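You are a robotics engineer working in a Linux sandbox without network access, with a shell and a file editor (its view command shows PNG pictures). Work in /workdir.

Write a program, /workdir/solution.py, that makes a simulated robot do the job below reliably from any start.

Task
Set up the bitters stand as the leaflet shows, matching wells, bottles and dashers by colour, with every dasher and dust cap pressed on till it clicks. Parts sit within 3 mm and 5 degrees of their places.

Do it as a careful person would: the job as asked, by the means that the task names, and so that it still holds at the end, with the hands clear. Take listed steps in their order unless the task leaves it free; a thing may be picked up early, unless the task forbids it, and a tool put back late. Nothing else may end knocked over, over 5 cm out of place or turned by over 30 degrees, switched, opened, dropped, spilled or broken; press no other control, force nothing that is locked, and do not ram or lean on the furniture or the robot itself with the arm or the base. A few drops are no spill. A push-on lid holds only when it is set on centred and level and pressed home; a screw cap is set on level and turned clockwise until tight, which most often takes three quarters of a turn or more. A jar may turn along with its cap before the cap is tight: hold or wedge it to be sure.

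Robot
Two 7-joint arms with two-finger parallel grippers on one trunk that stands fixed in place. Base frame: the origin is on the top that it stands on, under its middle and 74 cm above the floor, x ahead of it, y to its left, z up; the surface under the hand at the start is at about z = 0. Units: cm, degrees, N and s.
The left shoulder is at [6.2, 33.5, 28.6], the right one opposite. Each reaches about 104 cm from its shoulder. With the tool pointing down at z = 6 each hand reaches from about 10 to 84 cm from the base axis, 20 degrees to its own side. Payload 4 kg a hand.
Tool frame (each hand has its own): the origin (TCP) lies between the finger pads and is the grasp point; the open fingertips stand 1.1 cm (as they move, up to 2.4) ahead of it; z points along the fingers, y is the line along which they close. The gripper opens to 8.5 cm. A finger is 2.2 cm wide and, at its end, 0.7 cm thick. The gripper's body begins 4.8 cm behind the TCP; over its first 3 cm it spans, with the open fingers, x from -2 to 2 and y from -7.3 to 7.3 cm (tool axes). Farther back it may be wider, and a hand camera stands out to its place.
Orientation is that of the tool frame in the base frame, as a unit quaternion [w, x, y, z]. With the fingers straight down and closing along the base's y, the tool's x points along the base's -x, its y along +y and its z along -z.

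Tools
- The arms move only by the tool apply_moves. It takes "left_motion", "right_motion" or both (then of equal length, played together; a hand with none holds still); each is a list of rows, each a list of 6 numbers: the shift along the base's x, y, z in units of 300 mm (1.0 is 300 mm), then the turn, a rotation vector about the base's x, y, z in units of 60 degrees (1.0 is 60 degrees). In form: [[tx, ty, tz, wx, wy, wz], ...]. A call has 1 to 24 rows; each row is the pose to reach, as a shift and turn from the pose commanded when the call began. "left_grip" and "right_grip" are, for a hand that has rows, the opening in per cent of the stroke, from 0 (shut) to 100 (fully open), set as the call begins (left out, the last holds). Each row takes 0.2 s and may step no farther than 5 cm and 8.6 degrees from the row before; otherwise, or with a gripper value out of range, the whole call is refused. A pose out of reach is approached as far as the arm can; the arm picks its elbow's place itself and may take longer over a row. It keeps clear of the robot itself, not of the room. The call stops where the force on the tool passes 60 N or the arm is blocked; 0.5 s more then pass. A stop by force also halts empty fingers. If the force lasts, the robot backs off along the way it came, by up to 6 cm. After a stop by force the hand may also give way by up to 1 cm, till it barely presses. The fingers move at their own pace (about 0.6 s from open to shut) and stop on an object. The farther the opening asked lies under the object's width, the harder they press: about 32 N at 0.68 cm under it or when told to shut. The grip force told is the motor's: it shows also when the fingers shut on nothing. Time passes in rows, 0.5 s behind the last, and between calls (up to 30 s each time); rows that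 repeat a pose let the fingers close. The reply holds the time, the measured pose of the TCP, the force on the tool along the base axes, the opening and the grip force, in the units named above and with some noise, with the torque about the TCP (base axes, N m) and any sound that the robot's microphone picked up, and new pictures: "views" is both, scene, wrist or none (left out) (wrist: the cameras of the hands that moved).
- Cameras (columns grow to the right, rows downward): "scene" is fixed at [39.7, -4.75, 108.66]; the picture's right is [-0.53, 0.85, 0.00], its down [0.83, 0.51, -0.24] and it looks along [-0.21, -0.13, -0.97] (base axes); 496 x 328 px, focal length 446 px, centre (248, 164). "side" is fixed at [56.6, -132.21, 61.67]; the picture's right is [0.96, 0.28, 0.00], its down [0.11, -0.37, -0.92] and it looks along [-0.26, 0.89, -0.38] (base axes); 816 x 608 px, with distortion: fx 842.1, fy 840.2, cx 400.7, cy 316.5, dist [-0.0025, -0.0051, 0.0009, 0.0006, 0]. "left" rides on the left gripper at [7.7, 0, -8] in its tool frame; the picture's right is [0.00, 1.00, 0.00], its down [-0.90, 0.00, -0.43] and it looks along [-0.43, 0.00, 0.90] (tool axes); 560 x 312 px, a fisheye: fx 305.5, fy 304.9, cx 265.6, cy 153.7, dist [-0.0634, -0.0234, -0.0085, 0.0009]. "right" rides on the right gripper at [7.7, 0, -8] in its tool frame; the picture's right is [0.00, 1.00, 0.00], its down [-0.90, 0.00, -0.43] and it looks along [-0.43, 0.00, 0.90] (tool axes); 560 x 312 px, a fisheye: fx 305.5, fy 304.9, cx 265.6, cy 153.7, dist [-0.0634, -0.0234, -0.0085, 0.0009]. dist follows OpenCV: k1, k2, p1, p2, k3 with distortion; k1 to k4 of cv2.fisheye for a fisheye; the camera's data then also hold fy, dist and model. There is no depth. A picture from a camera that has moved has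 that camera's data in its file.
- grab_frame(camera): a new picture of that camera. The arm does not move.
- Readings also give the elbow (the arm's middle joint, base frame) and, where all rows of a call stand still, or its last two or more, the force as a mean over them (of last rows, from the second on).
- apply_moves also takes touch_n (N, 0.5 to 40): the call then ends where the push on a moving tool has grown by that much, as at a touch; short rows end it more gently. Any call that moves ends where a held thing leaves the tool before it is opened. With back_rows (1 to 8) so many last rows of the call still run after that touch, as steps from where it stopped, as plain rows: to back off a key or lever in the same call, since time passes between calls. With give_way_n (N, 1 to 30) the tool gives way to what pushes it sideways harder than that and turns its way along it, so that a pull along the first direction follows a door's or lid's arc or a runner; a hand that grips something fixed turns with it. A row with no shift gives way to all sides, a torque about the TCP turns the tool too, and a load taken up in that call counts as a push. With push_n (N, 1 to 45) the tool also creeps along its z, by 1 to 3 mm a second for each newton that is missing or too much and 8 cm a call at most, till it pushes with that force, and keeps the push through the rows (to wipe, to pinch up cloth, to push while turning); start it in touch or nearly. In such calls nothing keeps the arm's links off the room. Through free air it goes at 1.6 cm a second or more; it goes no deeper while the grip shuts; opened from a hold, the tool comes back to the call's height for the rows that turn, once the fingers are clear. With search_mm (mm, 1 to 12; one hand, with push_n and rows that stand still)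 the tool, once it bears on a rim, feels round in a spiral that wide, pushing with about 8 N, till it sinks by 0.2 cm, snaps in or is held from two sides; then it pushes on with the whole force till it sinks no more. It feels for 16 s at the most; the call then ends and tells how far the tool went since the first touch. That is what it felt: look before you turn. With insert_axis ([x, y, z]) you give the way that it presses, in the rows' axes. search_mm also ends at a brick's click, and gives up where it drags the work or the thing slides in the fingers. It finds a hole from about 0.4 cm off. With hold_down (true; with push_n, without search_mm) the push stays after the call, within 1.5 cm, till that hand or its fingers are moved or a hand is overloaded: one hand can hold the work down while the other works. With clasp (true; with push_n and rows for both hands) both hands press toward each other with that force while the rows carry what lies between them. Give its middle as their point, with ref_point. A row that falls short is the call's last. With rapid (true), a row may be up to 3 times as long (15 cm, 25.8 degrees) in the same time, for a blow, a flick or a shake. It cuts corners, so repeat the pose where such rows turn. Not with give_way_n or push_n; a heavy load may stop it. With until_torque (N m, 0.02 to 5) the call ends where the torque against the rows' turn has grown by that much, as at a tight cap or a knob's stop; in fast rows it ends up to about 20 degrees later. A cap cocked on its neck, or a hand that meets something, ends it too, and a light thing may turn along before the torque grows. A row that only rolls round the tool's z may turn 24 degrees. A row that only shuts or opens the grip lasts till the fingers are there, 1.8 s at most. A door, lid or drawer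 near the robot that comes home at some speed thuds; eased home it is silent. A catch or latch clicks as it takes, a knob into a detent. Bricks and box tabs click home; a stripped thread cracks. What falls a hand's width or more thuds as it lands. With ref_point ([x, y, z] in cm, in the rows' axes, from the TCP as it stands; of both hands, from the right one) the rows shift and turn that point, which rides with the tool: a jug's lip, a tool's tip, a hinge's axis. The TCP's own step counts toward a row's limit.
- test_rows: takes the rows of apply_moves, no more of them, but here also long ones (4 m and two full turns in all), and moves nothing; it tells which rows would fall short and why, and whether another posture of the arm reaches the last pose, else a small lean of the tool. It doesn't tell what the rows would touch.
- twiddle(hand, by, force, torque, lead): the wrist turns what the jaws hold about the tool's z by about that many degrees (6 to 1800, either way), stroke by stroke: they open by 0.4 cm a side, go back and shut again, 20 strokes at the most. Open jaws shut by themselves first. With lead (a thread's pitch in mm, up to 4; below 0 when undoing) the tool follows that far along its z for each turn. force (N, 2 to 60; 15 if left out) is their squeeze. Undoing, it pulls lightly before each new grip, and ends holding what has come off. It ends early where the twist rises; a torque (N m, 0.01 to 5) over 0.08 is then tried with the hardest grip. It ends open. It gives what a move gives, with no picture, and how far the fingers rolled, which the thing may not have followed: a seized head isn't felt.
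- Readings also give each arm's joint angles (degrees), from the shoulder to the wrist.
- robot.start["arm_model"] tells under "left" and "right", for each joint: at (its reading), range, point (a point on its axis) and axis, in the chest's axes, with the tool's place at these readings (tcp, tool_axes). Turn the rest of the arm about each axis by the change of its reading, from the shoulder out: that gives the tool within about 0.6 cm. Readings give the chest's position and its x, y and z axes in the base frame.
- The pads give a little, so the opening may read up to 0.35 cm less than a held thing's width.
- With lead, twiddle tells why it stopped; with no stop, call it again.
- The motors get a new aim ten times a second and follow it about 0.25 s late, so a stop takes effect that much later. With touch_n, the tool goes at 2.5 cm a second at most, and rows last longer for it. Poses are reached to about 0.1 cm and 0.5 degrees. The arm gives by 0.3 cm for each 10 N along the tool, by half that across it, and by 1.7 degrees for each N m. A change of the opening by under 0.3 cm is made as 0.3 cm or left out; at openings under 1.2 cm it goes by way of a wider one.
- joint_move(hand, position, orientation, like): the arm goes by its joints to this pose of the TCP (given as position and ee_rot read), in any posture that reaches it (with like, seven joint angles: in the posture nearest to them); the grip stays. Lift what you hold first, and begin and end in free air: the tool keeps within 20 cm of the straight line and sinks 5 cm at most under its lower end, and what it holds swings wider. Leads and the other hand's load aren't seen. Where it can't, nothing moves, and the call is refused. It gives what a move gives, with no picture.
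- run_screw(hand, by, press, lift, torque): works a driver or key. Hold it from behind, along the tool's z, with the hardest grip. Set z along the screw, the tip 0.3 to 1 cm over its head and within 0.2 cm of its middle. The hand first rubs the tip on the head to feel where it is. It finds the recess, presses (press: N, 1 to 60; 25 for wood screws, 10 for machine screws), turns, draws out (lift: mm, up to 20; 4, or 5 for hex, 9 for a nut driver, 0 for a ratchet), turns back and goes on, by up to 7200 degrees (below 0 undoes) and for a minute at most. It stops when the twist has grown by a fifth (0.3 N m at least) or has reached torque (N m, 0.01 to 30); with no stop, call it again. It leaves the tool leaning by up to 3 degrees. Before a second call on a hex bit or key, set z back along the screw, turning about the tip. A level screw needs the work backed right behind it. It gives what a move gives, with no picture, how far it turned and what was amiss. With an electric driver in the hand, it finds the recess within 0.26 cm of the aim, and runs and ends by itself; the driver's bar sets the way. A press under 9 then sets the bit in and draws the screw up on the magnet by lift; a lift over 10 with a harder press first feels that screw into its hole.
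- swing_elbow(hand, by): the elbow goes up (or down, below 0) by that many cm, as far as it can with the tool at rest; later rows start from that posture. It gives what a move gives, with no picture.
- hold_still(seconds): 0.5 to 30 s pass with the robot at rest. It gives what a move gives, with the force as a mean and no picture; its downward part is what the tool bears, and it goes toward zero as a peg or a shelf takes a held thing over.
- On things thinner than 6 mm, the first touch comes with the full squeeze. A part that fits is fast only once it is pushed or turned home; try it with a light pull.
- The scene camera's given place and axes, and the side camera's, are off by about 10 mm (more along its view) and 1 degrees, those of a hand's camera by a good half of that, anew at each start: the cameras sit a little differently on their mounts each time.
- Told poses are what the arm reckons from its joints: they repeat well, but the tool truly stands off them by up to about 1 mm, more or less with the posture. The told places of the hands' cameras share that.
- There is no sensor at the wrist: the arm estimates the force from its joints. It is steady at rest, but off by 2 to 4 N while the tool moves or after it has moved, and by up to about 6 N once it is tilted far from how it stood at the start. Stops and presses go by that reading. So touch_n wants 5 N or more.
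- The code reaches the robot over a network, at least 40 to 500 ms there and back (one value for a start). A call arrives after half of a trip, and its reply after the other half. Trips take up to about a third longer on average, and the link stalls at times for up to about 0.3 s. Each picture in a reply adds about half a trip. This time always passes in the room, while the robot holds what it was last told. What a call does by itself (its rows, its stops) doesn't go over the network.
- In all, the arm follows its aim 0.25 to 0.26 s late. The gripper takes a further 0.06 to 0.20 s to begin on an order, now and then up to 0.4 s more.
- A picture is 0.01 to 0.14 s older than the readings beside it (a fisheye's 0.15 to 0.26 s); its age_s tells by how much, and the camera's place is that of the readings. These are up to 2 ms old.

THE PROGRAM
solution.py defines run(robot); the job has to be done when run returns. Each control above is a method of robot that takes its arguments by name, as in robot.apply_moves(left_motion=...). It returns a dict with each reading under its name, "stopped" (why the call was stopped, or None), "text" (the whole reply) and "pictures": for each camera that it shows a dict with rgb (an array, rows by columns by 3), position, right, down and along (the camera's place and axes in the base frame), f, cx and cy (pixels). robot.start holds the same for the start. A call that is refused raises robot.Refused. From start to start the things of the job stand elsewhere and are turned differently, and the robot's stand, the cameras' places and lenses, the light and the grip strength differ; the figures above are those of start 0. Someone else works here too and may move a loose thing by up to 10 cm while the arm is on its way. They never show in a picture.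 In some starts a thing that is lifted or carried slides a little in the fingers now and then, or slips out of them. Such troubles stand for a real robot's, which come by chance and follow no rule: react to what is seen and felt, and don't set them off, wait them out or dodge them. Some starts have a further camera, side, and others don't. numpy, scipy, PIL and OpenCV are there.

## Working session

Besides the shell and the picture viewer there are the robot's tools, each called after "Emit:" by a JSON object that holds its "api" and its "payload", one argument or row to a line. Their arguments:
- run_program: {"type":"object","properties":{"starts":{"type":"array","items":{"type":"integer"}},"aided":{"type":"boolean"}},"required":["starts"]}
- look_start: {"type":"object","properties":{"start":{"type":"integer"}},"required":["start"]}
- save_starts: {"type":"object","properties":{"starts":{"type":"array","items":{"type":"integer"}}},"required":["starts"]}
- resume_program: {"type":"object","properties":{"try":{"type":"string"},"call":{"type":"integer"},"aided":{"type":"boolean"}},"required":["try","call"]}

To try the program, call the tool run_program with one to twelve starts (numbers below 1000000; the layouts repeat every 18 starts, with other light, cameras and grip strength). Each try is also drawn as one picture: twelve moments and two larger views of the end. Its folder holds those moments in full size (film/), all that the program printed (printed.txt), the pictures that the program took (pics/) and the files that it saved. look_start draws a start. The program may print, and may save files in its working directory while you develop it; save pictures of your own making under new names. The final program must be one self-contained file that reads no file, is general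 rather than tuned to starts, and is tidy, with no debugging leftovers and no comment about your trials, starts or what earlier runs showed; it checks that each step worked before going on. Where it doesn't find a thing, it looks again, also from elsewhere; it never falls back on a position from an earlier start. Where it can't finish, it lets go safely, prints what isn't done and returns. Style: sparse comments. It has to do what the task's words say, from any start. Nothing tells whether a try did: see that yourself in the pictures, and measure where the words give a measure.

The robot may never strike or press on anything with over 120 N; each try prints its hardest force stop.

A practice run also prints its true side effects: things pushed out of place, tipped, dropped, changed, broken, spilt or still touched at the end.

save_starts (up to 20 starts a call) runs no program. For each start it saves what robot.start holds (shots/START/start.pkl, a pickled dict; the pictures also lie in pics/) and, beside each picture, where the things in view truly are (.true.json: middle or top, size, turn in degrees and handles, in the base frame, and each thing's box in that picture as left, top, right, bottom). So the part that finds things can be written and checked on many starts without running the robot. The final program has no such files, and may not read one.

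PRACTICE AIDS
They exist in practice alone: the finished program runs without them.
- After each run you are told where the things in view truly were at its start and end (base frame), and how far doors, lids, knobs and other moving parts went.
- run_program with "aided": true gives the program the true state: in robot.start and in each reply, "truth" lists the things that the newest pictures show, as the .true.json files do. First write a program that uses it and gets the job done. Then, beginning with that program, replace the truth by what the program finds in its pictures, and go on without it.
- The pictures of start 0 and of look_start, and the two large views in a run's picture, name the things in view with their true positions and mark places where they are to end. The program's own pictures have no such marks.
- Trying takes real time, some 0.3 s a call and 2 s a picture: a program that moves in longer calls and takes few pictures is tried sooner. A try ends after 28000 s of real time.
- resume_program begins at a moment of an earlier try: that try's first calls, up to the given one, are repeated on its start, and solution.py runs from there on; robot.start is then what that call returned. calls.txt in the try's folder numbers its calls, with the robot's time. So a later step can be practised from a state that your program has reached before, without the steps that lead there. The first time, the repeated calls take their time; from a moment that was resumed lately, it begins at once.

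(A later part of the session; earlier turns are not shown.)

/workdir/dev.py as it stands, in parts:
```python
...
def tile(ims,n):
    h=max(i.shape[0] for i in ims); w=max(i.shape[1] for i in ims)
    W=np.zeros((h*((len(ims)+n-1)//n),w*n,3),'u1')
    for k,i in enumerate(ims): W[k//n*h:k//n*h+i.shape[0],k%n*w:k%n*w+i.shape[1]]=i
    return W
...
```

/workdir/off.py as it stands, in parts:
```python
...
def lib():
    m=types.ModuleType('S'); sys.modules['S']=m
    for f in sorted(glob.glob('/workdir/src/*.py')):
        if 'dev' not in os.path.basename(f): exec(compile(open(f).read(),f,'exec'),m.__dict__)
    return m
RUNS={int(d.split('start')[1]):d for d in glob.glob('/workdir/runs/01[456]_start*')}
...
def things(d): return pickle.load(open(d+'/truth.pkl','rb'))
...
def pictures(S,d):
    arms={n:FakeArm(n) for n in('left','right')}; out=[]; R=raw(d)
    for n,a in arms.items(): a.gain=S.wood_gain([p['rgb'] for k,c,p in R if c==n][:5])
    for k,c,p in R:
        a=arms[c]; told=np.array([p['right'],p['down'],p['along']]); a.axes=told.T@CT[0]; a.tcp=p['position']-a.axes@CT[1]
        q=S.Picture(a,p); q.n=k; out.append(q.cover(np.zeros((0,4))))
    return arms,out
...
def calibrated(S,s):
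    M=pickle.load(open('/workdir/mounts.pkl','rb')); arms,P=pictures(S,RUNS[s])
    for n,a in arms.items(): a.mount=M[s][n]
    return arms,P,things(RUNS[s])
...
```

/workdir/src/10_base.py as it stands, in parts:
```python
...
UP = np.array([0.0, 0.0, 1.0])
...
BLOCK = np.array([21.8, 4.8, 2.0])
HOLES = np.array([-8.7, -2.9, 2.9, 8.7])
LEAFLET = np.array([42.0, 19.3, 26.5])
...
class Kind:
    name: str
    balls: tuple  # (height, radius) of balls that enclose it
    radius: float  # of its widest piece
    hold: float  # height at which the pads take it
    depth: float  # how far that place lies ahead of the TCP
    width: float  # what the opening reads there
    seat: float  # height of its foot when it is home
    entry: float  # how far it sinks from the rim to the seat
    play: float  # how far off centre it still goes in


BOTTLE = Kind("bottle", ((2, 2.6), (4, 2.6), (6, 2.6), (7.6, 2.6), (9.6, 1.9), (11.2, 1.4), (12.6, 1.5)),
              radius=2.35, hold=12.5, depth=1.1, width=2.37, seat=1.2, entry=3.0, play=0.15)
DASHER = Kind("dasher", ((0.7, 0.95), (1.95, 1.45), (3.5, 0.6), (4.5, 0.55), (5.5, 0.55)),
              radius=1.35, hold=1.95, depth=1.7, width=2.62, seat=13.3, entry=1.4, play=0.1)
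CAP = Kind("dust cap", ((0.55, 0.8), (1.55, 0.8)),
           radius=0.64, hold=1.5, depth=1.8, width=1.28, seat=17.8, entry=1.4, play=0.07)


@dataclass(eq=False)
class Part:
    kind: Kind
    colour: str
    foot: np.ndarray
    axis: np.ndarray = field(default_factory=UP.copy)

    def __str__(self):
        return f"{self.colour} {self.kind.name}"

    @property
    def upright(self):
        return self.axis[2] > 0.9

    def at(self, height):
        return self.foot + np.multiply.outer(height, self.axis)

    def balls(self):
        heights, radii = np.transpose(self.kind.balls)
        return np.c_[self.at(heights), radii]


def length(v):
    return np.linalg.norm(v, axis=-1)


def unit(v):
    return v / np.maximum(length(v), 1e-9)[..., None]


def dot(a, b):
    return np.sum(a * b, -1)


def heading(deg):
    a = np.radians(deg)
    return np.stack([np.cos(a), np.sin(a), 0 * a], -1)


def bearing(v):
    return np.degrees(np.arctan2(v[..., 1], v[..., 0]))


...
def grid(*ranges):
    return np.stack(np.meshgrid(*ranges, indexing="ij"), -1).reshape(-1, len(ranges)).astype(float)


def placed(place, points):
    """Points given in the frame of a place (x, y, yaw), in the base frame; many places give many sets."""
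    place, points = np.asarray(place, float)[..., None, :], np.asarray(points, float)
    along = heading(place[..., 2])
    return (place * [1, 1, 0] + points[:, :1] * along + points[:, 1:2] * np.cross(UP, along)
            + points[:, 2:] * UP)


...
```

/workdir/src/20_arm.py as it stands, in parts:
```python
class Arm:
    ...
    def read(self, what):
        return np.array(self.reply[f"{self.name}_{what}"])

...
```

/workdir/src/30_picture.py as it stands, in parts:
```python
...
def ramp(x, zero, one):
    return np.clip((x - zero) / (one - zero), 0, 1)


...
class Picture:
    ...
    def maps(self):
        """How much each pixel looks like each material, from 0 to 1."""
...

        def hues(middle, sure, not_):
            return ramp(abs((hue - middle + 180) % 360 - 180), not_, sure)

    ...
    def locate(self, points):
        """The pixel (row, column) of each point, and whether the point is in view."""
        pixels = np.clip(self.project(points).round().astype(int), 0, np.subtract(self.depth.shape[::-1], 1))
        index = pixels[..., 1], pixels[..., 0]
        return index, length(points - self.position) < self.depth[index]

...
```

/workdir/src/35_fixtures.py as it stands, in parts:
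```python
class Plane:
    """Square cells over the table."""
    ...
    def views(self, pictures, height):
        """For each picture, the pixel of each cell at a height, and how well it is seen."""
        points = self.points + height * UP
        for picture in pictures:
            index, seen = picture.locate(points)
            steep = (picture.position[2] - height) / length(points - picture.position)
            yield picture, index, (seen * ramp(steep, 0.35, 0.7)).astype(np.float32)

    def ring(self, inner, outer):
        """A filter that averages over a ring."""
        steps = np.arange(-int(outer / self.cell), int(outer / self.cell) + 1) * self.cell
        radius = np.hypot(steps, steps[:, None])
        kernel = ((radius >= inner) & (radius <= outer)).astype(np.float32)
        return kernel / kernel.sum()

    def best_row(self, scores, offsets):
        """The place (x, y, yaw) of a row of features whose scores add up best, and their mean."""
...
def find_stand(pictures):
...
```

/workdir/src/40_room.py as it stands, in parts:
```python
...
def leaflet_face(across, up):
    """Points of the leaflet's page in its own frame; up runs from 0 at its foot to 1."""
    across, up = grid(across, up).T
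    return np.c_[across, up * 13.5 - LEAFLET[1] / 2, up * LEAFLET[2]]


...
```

View /workdir/v/a.png

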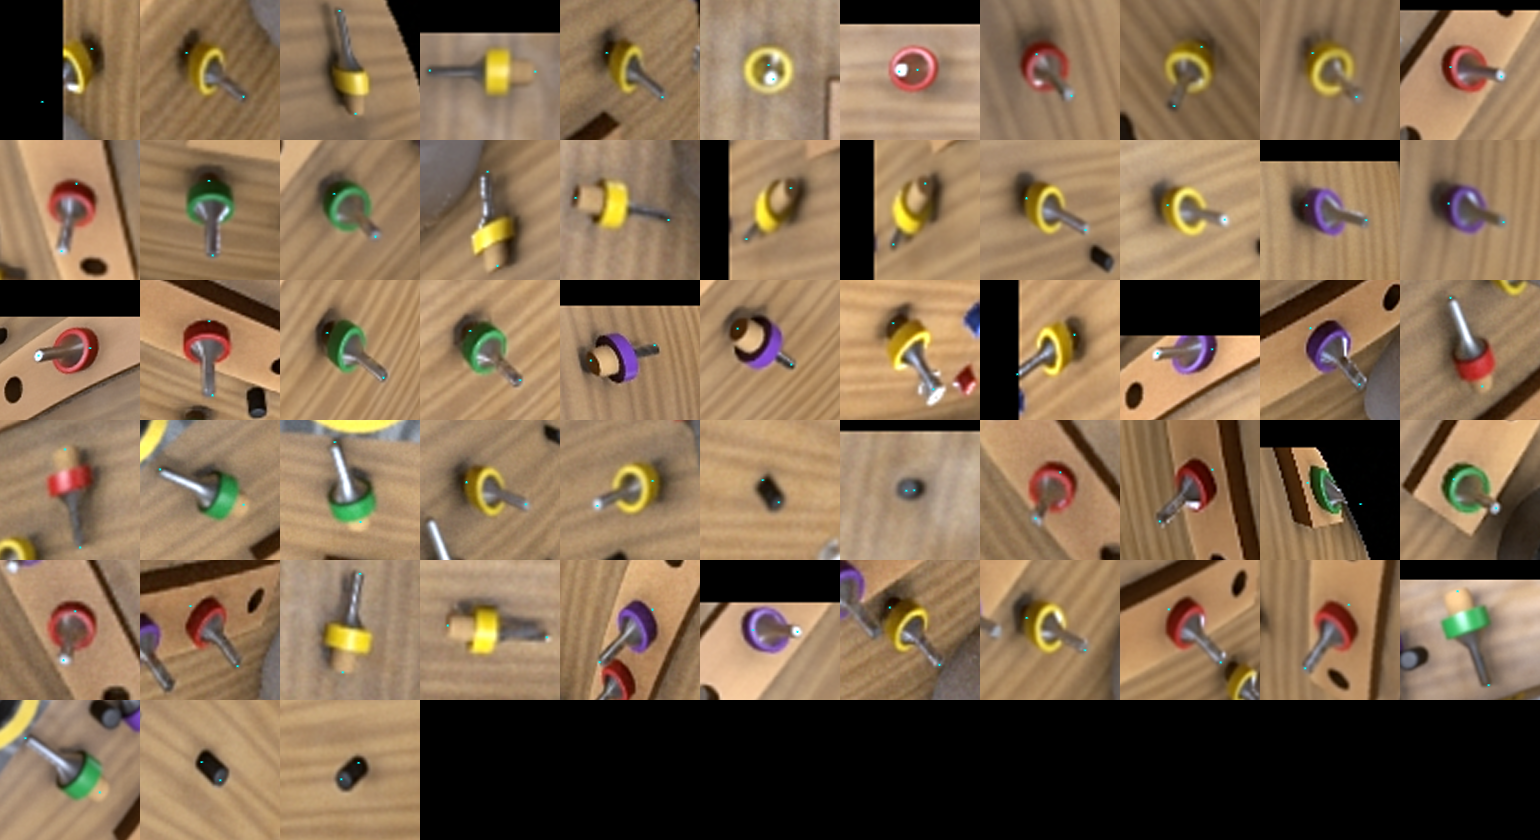

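```bash
cd /workdir
python3 - <<'E'
def sub(f,a,b):
    t=open(f).read(); assert t.count(a)==1,(f,a,t.count(a)); open(f,'w').write(t.replace(a,b))
t=open('src/30_picture.py').read()
i=t.index('        def hues('); j=t.index('    @property\n    def position')
t=t[:i]+'''        chroma = saturation * value

        def hues(a, b, c, d):
            turned = (hue - a) % 360 + a
            return ramp(turned, a, b) * ramp(turned, d, c)

        vivid = ramp(saturation, 0.12, 0.24) * ramp(chroma, 6, 14)
        return {
            "red": hues(-25, -14, 11, 17) * vivid * ramp(chroma, 20, 38),
            "green": hues(62, 82, 165, 190) * vivid,
            "yellow": hues(36, 42, 62, 72) * vivid * ramp(chroma, 25, 45),
            "purple": hues(235, 252, 320, 345) * vivid,
            "glass": hues(4, 13, 30, 42) * ramp(saturation, 0.25, 0.4) * ramp(value, 110, 80),
            "steel": ramp(chroma, 40, 22),
            "black": ramp(chroma, 26, 14) * ramp(value, 135, 100),
            "hole": ramp(value, 105, 65),
            "paper": ramp(saturation, 0.2, 0.12) * ramp(value, 70, 105),
            "wood": hues(18, 25, 37, 43) * ramp(saturation, 0.1, 0.18) * ramp(value, 45, 70),
        }

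'''+t[j:]
open('src/30_picture.py','w').write(t)
sub('src/10_base.py','''    balls: tuple  #''','''    skin: tuple  # (height, radius, height, radius, material) of its pieces; no material: its own colour
    balls: tuple  #''')
t=open('src/10_base.py').read()
i=t.index('BOTTLE = Kind'); j=t.index('@dataclass(eq=False)')
t=t[:i]+'''BOTTLE = Kind("bottle",
              skin=((0.8, 2.35, 7.9, 2.35, None), (8.5, 2.35, 10.7, 1.1, "glass"), (10.7, 1.1, 13.5, 1.1, "glass")),
              balls=((2, 2.6), (4, 2.6), (6, 2.6), (7.6, 2.6), (9.6, 1.9), (11.2, 1.4), (12.6, 1.5)),
              radius=2.35, middle=4.4, hold=12.5, depth=1.1, width=2.37, seat=1.2, entry=3.0, play=0.15)
DASHER = Kind("dasher",
              skin=((1.4, 0.75, 1.4, 1.35, None), (1.4, 1.35, 2.5, 1.35, None), (2.5, 1.35, 2.5, 0.95, None),
                    (2.5, 0.95, 3.5, 0.34, "steel"), (3.5, 0.34, 5.9, 0.34, "steel")),
              balls=((0.7, 0.95), (1.95, 1.45), (3.5, 0.6), (4.5, 0.55), (5.5, 0.55)),
              radius=1.35, middle=1.95, hold=1.95, depth=1.7, width=2.62, seat=13.3, entry=1.4, play=0.1)
CAP = Kind("dust cap",
           skin=((0.0, 0.0, 0.0, 0.64, None), (0.0, 0.64, 2.1, 0.64, None), (2.1, 0.64, 2.1, 0.0, None)),
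           balls=((0.55, 0.8), (1.55, 0.8)),
           radius=0.64, middle=1.05, hold=1.5, depth=1.8, width=1.28, seat=17.8, entry=1.4, play=0.07)


'''+t[j:]
t=t.replace('''    hold: float ''','''    middle: float  # height of the middle of that piece
    hold: float ''')
open('src/10_base.py','w').write(t)
sub('src/35_fixtures.py','''    def ring(self, inner, outer):''','''    def average(self, pictures, material, height, doubt=0.5):
        """How much each cell looks like a material at a height, and how often it was seen."""
        total, seen = 0, 0
        for picture, index, weight in self.views(pictures, height):
            total, seen = total + picture.maps[material][index] * weight, seen + weight
        return total / (seen + doubt), seen

    def ring(self, inner, outer):''')
E
cat >> src/35_fixtures.py <<'E'


def find_leaflet(pictures, stand):
    """The leaflet's place, from the edges of its page; it stands beside the stand."""
    def frame(margin):
        across, up = LEAFLET[0] / 2 + margin, margin / 30
        return np.vstack([leaflet_face(np.linspace(-19, 19, 12), [-up, 1 + up]),
                          leaflet_face([-across, across], np.linspace(0.05, 0.95, 8))])

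    def best(places, margin):
        points = placed(places, np.vstack([frame(-margin), frame(margin)]))
        facing = 0.45 * UP - 0.89 * heading(places[:, 2] + 90)
        total, count = 0, 30
        for picture in pictures:
            index, seen = picture.locate(points)
            front = dot(unit(picture.position - points.mean(1)), facing) > 0.15
            inner, outer = np.split(picture.maps["paper"][index], 2, 1)
            seen = np.logical_and(*np.split(seen, 2, 1)) * front[:, None]
            total, count = total + ((inner - outer) * seen).sum(1), count + seen.sum(1)
        return places[np.argmax(total / count)], np.max(total / count)

    offsets = grid(np.arange(-30, 31, 3), np.arange(10, 41, 2.5), np.arange(-30, 31, 6))
    sides = [np.c_[placed(stand + [0, 0, turn], offsets * [1, 1, 0])[:, :2], offsets[:, 2] + stand[2] + turn]
             for turn in (0, 180)]
    place, score = best(np.vstack(sides), 2.0)
    for margin in (1.2, 0.6):
        steps = np.arange(-3, 4) * margin / 2
        place, score = best(place + grid(steps, steps, 2 * steps), margin)
    print("leaflet", place, score)  # dev
    return place if score > 0.3 else None


def find_wall(pictures, leaflet):
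    """The wall's normal and distance; it is taken to rise from the table's edge behind the leaflet."""
    plane = Plane(1.0, (-20, 100), (-80, 80))
    wood, _ = plane.average(pictures, "wood", 0, 0.1)
    top = np.vstack([plane.points[ndimage.binary_opening(wood > 0.6, iterations=2)],
                     placed(leaflet, [[0, LEAFLET[1] / 2, 0]])])
    normals = heading(leaflet[2] + 90 + np.arange(-20, 21))
    distances = (top @ normals.T).max(0)
    nearest = np.argmin(distances - normals[:, :2] @ leaflet[:2])
    return normals[nearest], distances[nearest] + 2


def find_block(pictures, dashers):
    """The drying block's place, from its row of holes, empty or not."""
    plane = Plane(0.3)
    dark, _ = plane.average(pictures, "hole", BLOCK[2])
    score = cv2.filter2D(dark, -1, plane.ring(0, 0.6)) - 2 * cv2.filter2D(dark, -1, plane.ring(1.1, 1.8))
    for dasher in dashers:
        score[length(plane.points[..., :2] - dasher.foot[:2]) < 0.4] = 0.5
    score = np.minimum(ndimage.maximum_filter(score, 3), 0.6)
    place, score = plane.best_row([score] * len(HOLES), HOLES)
    print("block", place, score)  # dev
    return place if score > 0.35 else None
E
cat > src/37_parts.py <<'E'
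def probes(kind):
    """Spots of a kind's skin that face a viewer, and spots just beside it.

    Each is (along the axis, toward the viewer, sideways, the normal's first two shares, area, piece, beside).
    """
    rows = []
    for piece, (z0, r0, z1, r1, _) in enumerate(kind.skin):
        slant = np.hypot(z1 - z0, r1 - r0)
        up, out = (r0 - r1) / slant, (z1 - z0) / slant
        shares = np.arange(0.5, np.ceil(slant / 1.2)) / np.ceil(slant / 1.2)
        for z, r in zip(z0 + shares * (z1 - z0), r0 + shares * (r1 - r0)):
            area = r * slant / len(shares)
            for angle in np.radians(range(0, 360, 45) if up else (-55, -20, 20, 55)):
                rows.append((z, r * np.cos(angle), r * np.sin(angle), up, out * np.cos(angle), area, piece, 0))
            if not up:
                rows += [(z, 0, side * (r + 0.55), 0.3, 1, area, piece, 1) for side in (-1, 1)]
    return np.array(rows)


def likeness(pictures, part, feet, axes):
    """How well the pictures agree with a part at each of several poses; near 1 is a full match."""
    spots = probes(part.kind)
    materials = np.array([piece[4] or part.colour for piece in part.kind.skin])[spots[:, 6].astype(int)]
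    total, count = np.zeros((2, len(feet), len(spots)))
    for picture in pictures:
        view = picture.position - feet - part.kind.middle * axes
        rise = dot(unit(view), axes)[:, None]
        front = unit(unit(view) - rise * axes)
        points = feet[:, None] + spots[:, :3] @ np.stack([axes, front, np.cross(axes, front)], 1)
        (rows, columns), seen = picture.locate(points)
        facing = np.maximum(spots[:, 3] * np.where(spots[:, 7], abs(rise), rise) + spots[:, 4] * np.sqrt(1 - rise ** 2), 0)
        weight = seen * facing * spots[:, 5] * np.minimum(30 / length(view), 1.5)[:, None] ** 2
        for material in set(materials):
            own = materials == material
            total[:, own] += picture.maps[material][rows[:, own], columns[:, own]] * weight[:, own]
        count += weight

    def mean(chosen):
        return total[:, chosen].sum(1) / (count[:, chosen].sum(1) + 0.05 * spots[chosen, 5].sum())

    scores = [mean((materials == m) & (spots[:, 7] == 0)) - 0.8 * mean((materials == m) & (spots[:, 7] == 1))
              for m in set(materials)]
    return (np.mean(scores, 0) + np.min(scores, 0)) / 2


def settle(pictures, part, reach, swing=0.0):
    """The part shifted (and, if it lies, turned) to where it matches best, and how well it does."""
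    kind = part.kind
    while True:
        steps = np.linspace(-reach, reach, 7)
        turns = [0] if part.upright or not swing else np.linspace(-swing, swing, 25 if swing > 90 else 5)
        tries = grid(steps, steps, turns)
        axes = np.tile(part.axis, (len(tries), 1)) if part.upright else heading(bearing(part.axis) + tries[:, 2])
        feet = part.at(kind.middle) + tries * [1, 1, 0] - kind.middle * axes
        scores = likeness(pictures, part, feet, axes) - 0.003 * length(tries[:, :2]) / reach
        best = scores.argmax()
        part = replace(part, foot=feet[best], axis=axes[best])
        if reach < 0.35 or scores[best] < 0.1:
            return part, scores[best]
        reach, swing = reach / 2.5, min(swing / 2.5, 16)


def find_parts(pictures, kind, colour, allowed, count=1):
    """The best matches for a part, standing or lying, among the places that are allowed."""
    plane = Plane(0.4)
    look, _ = plane.average(pictures, colour, kind.middle)
    spread = kind.radius / plane.cell
    look = ndimage.gaussian_filter(look, 0.7 * spread) - ndimage.gaussian_filter(look, 2.5 * spread)
    peaks = (look == ndimage.maximum_filter(look, int(2 * spread) + 2)) & (look > 0.02)
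    spots = [spot for spot in plane.points[peaks][np.argsort(-look[peaks])] if allowed(spot)][:2 * count + 3]
    found = []
    for spot in spots:
        near = sorted((p for p in pictures if p.locate(spot + kind.middle * UP)[1]),
                      key=lambda p: length(p.position - spot))[:8]
        if not near:
            continue
        reach = 0.5 + 0.6 * kind.radius
        standing = [settle(near, Part(kind, colour, spot + z * UP), reach) for z in (0, 0.6)[:1 + (kind is DASHER)]]
        lying = Part(kind, colour, spot + [-kind.middle, 0, kind.radius], heading(0.0))
        lying, score = settle(near, lying, reach * (1 + (kind is BOTTLE)), 180)
        print("  ", kind.name, colour, spot[:2], [round(s, 2) for _, s in standing], round(score, 2))  # dev
        found.append(max([*standing, (lying, score - 0.05)], key=lambda match: match[1]))
    chosen = []
    for part, score in sorted(found, key=lambda match: -match[1]):
        if score > 0.35 and all(length(part.at(kind.middle) - p.at(kind.middle)) > 1.2 for p, _ in chosen):
            chosen.append((part, score))
    return [part for part, _ in chosen[:count]]
E
cat > /tmp/t4.py <<'E'
import sys; sys.path.insert(0,'/workdir')
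from off import *
import io,contextlib
S=lib()
for s in sorted(RUNS):
    arms,P=pictures(S,RUNS[s]); T=things(RUNS[s]); A=[p for p in P if p.n<=18]
    t0=time.time(); o=io.StringIO()
    with contextlib.redirect_stdout(o):
        st=S.find_stand(A); t1=time.time(); L=S.find_leaflet(A,st); t2=time.time()
    Lt=place(T,'leaflet'); n,d=S.find_wall(A,L)
    print(s,'err',((L-Lt+180)%360-180).round(1),o.getvalue().split()[-1][:4],'wall',S.bearing(n).round(),(d-n[:2]@Lt[:2]).round(1),'t %.1f %.1f %.1f'%(t1-t0,t2-t1,time.time()-t2))
E
python3 /tmp/t4.py
```

```text
18 err [-0.   0.  -0.2] 0.53 wall 49.0 16.7 t 0.7 0.9 0.0
19 err [-0.2 -0.1  2.8] 0.31 wall 7.0 12.0 t 0.7 0.8 0.0
20 err [-0.1 -0.1  0.2] 0.46 wall 0.0 16.6 t 0.6 0.8 0.0
21 err [ 0.5 -0.7  0.4] 0.33 wall -1.0 16.2 t 0.6 0.6 0.0
22 err [ 0.  -0.3  0.2] 0.62 wall -1.0 15.7 t 0.6 0.9 0.0
23 err [-0.8 -0.1  0.6] 0.44 wall -0.0 16.4 t 0.7 0.7 0.0
24 err [ 0.3 -0.4 -1. ] 0.32 wall 1.0 21.2 t 0.6 0.7 0.0
25 err [-0.1  0.2  0.8] 0.41 wall 9.0 19.0 t 0.6 0.8 0.0Traceback (most recent call last):
  File "/tmp/t4.py", line 10, in <module>
    Lt=place(T,'leaflet'); n,d=S.find_wall(A,L)
                               ~~~~~~~~~~~^^^^^
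  File "/workdir/src/35_fixtures.py", line 143, in find_wall
    placed(leaflet, [[0, LEAFLET[1] / 2, 0]])])
    ~~~~~~^^^^^^^^^^^^^^^^^^^^^^^^^^^^^^^^^^^
  File "/workdir/src/10_base.py", line 111, in placed
    place, points = np.asarray(place, float)[..., None, :], np.asarray(points, float)
                    ~~~~~~~~~~~~~~~~~~~~~~~~^^^^^^^^^^^^^^
IndexError: too many indices for array: array is 0-dimensional, but 1 were indexed
```

```bash
cd /workdir && ls && wc -l src/*.py && cat src/10_base.py src/20_arm.py
```

```text
__pycache__
build.py
dev.py
exp.py
motion.py
mounts.pkl
off.py
pics
rec.py
runs
shots
solution.py
src
start0
v
  144 src/10_base.py
  126 src/20_arm.py
  103 src/30_picture.py
  160 src/35_fixtures.py
   87 src/37_parts.py
  176 src/40_room.py
    8 src/90_dev.py
  804 total
"""Sets up the bitters stand: bottles into their wells, then the dashers, then the dust caps.

Lengths are in cm, angles in degrees. A pose of the tool is (x, y, z, yaw, tilt).
"""
import itertools
from dataclasses import dataclass, field, replace
from functools import cached_property

import cv2
import numpy as np
from scipy import ndimage, optimize
from scipy.spatial.transform import Rotation

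UP = np.array([0.0, 0.0, 1.0])
STROKE = 8.5
COLOURS = ("red", "green", "yellow", "purple")
WELLS = np.array([-11.1, -3.7, 3.7, 11.1])
STAND = np.array([29.6, 7.4, 4.2])
BLOCK = np.array([21.8, 4.8, 2.0])
HOLES = np.array([-8.7, -2.9, 2.9, 8.7])
LEAFLET = np.array([42.0, 19.3, 26.5])


class Trouble(Exception):
    """A step did not work."""


@dataclass(frozen=True)
class Kind:
    name: str
    skin: tuple  # (height, radius, height, radius, material) of its pieces; no material: its own colour
    balls: tuple  # (height, radius) of balls that enclose it
    radius: float  # of its widest piece
    middle: float  # height of the middle of that piece
    hold: float  # height at which the pads take it
    depth: float  # how far that place lies ahead of the TCP
    width: float  # what the opening reads there
    seat: float  # height of its foot when it is home
    entry: float  # how far it sinks from the rim to the seat
    play: float  # how far off centre it still goes in


BOTTLE = Kind("bottle",
              skin=((0.8, 2.35, 7.9, 2.35, None), (8.5, 2.35, 10.7, 1.1, "glass"), (10.7, 1.1, 13.5, 1.1, "glass")),
              balls=((2, 2.6), (4, 2.6), (6, 2.6), (7.6, 2.6), (9.6, 1.9), (11.2, 1.4), (12.6, 1.5)),
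              radius=2.35, middle=4.4, hold=12.5, depth=1.1, width=2.37, seat=1.2, entry=3.0, play=0.15)
DASHER = Kind("dasher",
              skin=((1.4, 0.75, 1.4, 1.35, None), (1.4, 1.35, 2.5, 1.35, None), (2.5, 1.35, 2.5, 0.95, None),
                    (2.5, 0.95, 3.5, 0.34, "steel"), (3.5, 0.34, 5.9, 0.34, "steel")),
              balls=((0.7, 0.95), (1.95, 1.45), (3.5, 0.6), (4.5, 0.55), (5.5, 0.55)),
              radius=1.35, middle=1.95, hold=1.95, depth=1.7, width=2.62, seat=13.3, entry=1.4, play=0.1)
CAP = Kind("dust cap",
           skin=((0.0, 0.0, 0.0, 0.64, None), (0.0, 0.64, 2.1, 0.64, None), (2.1, 0.64, 2.1, 0.0, None)),
           balls=((0.55, 0.8), (1.55, 0.8)),
           radius=0.64, middle=1.05, hold=1.5, depth=1.8, width=1.28, seat=17.8, entry=1.4, play=0.07)


@dataclass(eq=False)
class Part:
    kind: Kind
    colour: str
    foot: np.ndarray
    axis: np.ndarray = field(default_factory=UP.copy)

    def __str__(self):
        return f"{self.colour} {self.kind.name}"

    @property
    def upright(self):
        return self.axis[2] > 0.9

    def at(self, height):
        return self.foot + np.multiply.outer(height, self.axis)

    def balls(self):
        heights, radii = np.transpose(self.kind.balls)
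        return np.c_[self.at(heights), radii]


def length(v):
    return np.linalg.norm(v, axis=-1)


def unit(v):
    return v / np.maximum(length(v), 1e-9)[..., None]


def dot(a, b):
    return np.sum(a * b, -1)


def heading(deg):
    a = np.radians(deg)
    return np.stack([np.cos(a), np.sin(a), 0 * a], -1)


def bearing(v):
    return np.degrees(np.arctan2(v[..., 1], v[..., 0]))


def angle_about(axis, a, b):
    return np.degrees(np.arctan2(dot(np.cross(a, b), axis), dot(a, b)))


def grid(*ranges):
    return np.stack(np.meshgrid(*ranges, indexing="ij"), -1).reshape(-1, len(ranges)).astype(float)


def placed(place, points):
    """Points given in the frame of a place (x, y, yaw), in the base frame; many places give many sets."""
    place, points = np.asarray(place, float)[..., None, :], np.asarray(points, float)
    along = heading(place[..., 2])
    return (place * [1, 1, 0] + points[:, :1] * along + points[:, 1:2] * np.cross(UP, along)
            + points[:, 2:] * UP)


def attitude(poses):
    """Tool axes as columns. The camera looks along the yaw; a positive tilt raises its side."""
    h, tilt = heading(poses[..., 3]), np.radians(poses[..., 4:])
    c, s = np.cos(tilt), np.sin(tilt)
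    return np.stack([s * UP - c * h, np.cross(UP, h), -s * h - c * UP], -1)


def shifted(pose, by):
    return pose + np.r_[by, 0, 0]


def rotvec(matrix):
    return Rotation.from_matrix(matrix).as_rotvec(degrees=True)


def rotation(vec):
    return Rotation.from_rotvec(vec, degrees=True).as_matrix()


def between(poses, step, turn=7.8):
    """Poses along a chain of straight legs, without the first, eased in and out."""
    poses = np.array(poses, float)
    legs = np.diff(poses, axis=0)
    rows = np.r_[0, np.cumsum(np.maximum(length(legs[:, :3]) / step, length(legs[:, 3:]) / turn) + 1e-6)]
    count = int(np.ceil(rows[-1])) + (2 if rows[-1] > 2 else 0)
    ramp = np.minimum(np.arange(1, count + 1), np.arange(count, 0, -1))
    marks = np.cumsum(np.minimum(ramp, 3))
    return np.stack([np.interp(marks / marks[-1] * rows[-1], rows, p) for p in poses.T], -1)
class Arm:
    """One arm, kept in its elbow-up posture."""

    def __init__(self, robot, name):
        self.robot, self.name = robot, name
        self.reply = start = robot.start
        model = start["arm_model"][name]
        points = np.array(model["point"]) @ np.array(start["chest axes"]) + start["chest position"]
        self.shoulder = points[1]
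        self.upper = length(points[3] - points[1])
        self.fore = length(points[5] - points[3])
        self.hand = length(np.subtract(model["tcp"], model["point"][5]))
        self.sense = -np.sign(np.dot(model["axis"][6], model["tool_axes"][2]))
        self.mount = np.zeros(6)  # how the camera sits off its told place
        self.load = None  # the part in the fingers, in the tool frame
        self.sync()

    def read(self, what):
        return np.array(self.reply[f"{self.name}_{what}"])

    @property
    def tcp(self):
        return self.read("position")

    @property
    def axes(self):
        return Rotation.from_quat(np.roll(self.read("ee_rot"), -1)).as_matrix()

    @property
    def opening(self):
        return float(self.read("opening"))

    def carried(self):
        return replace(self.load, foot=self.tcp + self.axes @ self.load.foot, axis=self.axes @ self.load.axis)

    def sync(self):
        """Take the measured pose for the commanded one."""
        self.aim, self.aim_axes = self.tcp, self.axes
        yaw = bearing(self.axes[:, 1]) - 90
        self.pose = np.r_[self.tcp, yaw, np.degrees(np.arctan2(self.axes[2, 0], -self.axes[2, 2]))]
        wound = self.azimuth(self.pose) + 180 + self.sense * self.read("joint angles")[6]
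        self.pose[3] += 360 * np.round((wound - yaw) / 360)

    def wrist(self, poses):
        return poses[..., :3] - self.hand * attitude(poses)[..., 2]

    def azimuth(self, poses):
        return bearing(self.wrist(poses) - self.shoulder)

    def unwound(self, poses):
        """The same poses with the yaw that the last joint can turn to."""
        poses = np.array(poses, float)
        azimuth = self.azimuth(poses)
        poses[..., 3] = azimuth + (poses[..., 3] - azimuth) % 360
        return poses

    def elbow(self, poses):
        span = self.wrist(poses) - self.shoulder
        d = length(span)[..., None]
        along = (self.upper ** 2 - self.fore ** 2 + d ** 2) / (2 * d)
        out = np.sqrt(np.maximum(self.upper ** 2 - along ** 2, 0))
        return self.shoulder + along * span / d + out * unit(UP - span * span[..., 2:] / d ** 2)

    def slack(self, poses):
        """How far inside its range the arm is at each pose, in degrees or the like."""
        wrist, axes = self.wrist(poses), attitude(poses)
        span, fore = wrist - self.shoulder, unit(wrist - self.elbow(poses))
        hinge = unit(np.cross(fore, axes[..., 2]))
        bend = angle_about(hinge, fore, axes[..., 2])
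        swivel = angle_about(fore, unit(np.cross(UP, span)), hinge)
        twist = angle_about(axes[..., 2], -hinge, axes[..., 1])
        return np.min([3 * (length(span) - 26), 4 * (self.upper + self.fore - 2 - length(span)),
                       3 * (length(span[..., :2]) - 17), 150 - abs(bearing(span)),
                       bend - 18, 113 - bend, 75 - abs(swivel), 160 - abs(twist)], 0)

    def rows(self, poses):
        turns = rotvec(attitude(poses) @ self.aim_axes.T)
        for last, turn in zip(turns, turns[1:]):
            if length(turn - last) > 180:
                turn -= 360 * unit(turn)
        return {f"{self.name}_motion": np.c_[(poses[:, :3] - self.aim) / 30, turns / 60].tolist()}

    def can_follow(self, path):
        marks = np.linspace(0, len(path) - 1, min(len(path), 24)).round().astype(int)
        try:
            return "fall short" not in self.robot.test_rows(**self.rows(path[marks]))["text"]
        except self.robot.Refused:
            return True

    def send(self, poses, grip=None, pressing=False, **options):
        """Run one call; tells whether it came to its end without a touch."""
        if grip is not None:
            options[f"{self.name}_grip"] = float(np.clip(grip / STROKE * 100, 0, 100))
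        self.reply = self.robot.apply_moves(**self.rows(poses), **options)
        stopped = self.reply["stopped"]
        if stopped and "as much as was asked" in stopped:
            self.pose = poses[np.argmin(abs(poses[:, 2] - self.tcp[2]))].copy()
            self.pose[2] = self.tcp[2]
            self.aim, self.aim_axes = self.pose[:3] - 0.025 * self.push() * UP, attitude(self.pose)
            return False
        self.pose = poses[-1].copy()
        self.aim, self.aim_axes = self.pose[:3].copy(), attitude(self.pose)
        miss, twist = self.tcp - self.aim, rotvec(self.axes @ self.aim_axes.T)
        if stopped or not pressing and (length(miss) > 0.8 or length(twist) > 2.5):
            self.sync()
            raise Trouble(f"the {self.name} arm did not get there: {stopped}")
        if not pressing:
            self.aim += 0.3 * miss
            self.aim_axes = rotation(0.3 * twist) @ self.aim_axes
        return True

    def push(self):
        return float(self.read("contact_force")[2])

    def follow(self, path, grip=None, **options):
        for rows in np.array_split(path, int(np.ceil(len(path) / 24))):
            if not self.send(rows, grip, **options):
                return False
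            grip = None
        return True

    def move(self, pose, step=3.0, **options):
        return self.follow(between([self.pose, pose], step), **options)

    def grip(self, opening, **options):
        self.send(np.array([self.pose] * 3), grip=opening, **options)
```

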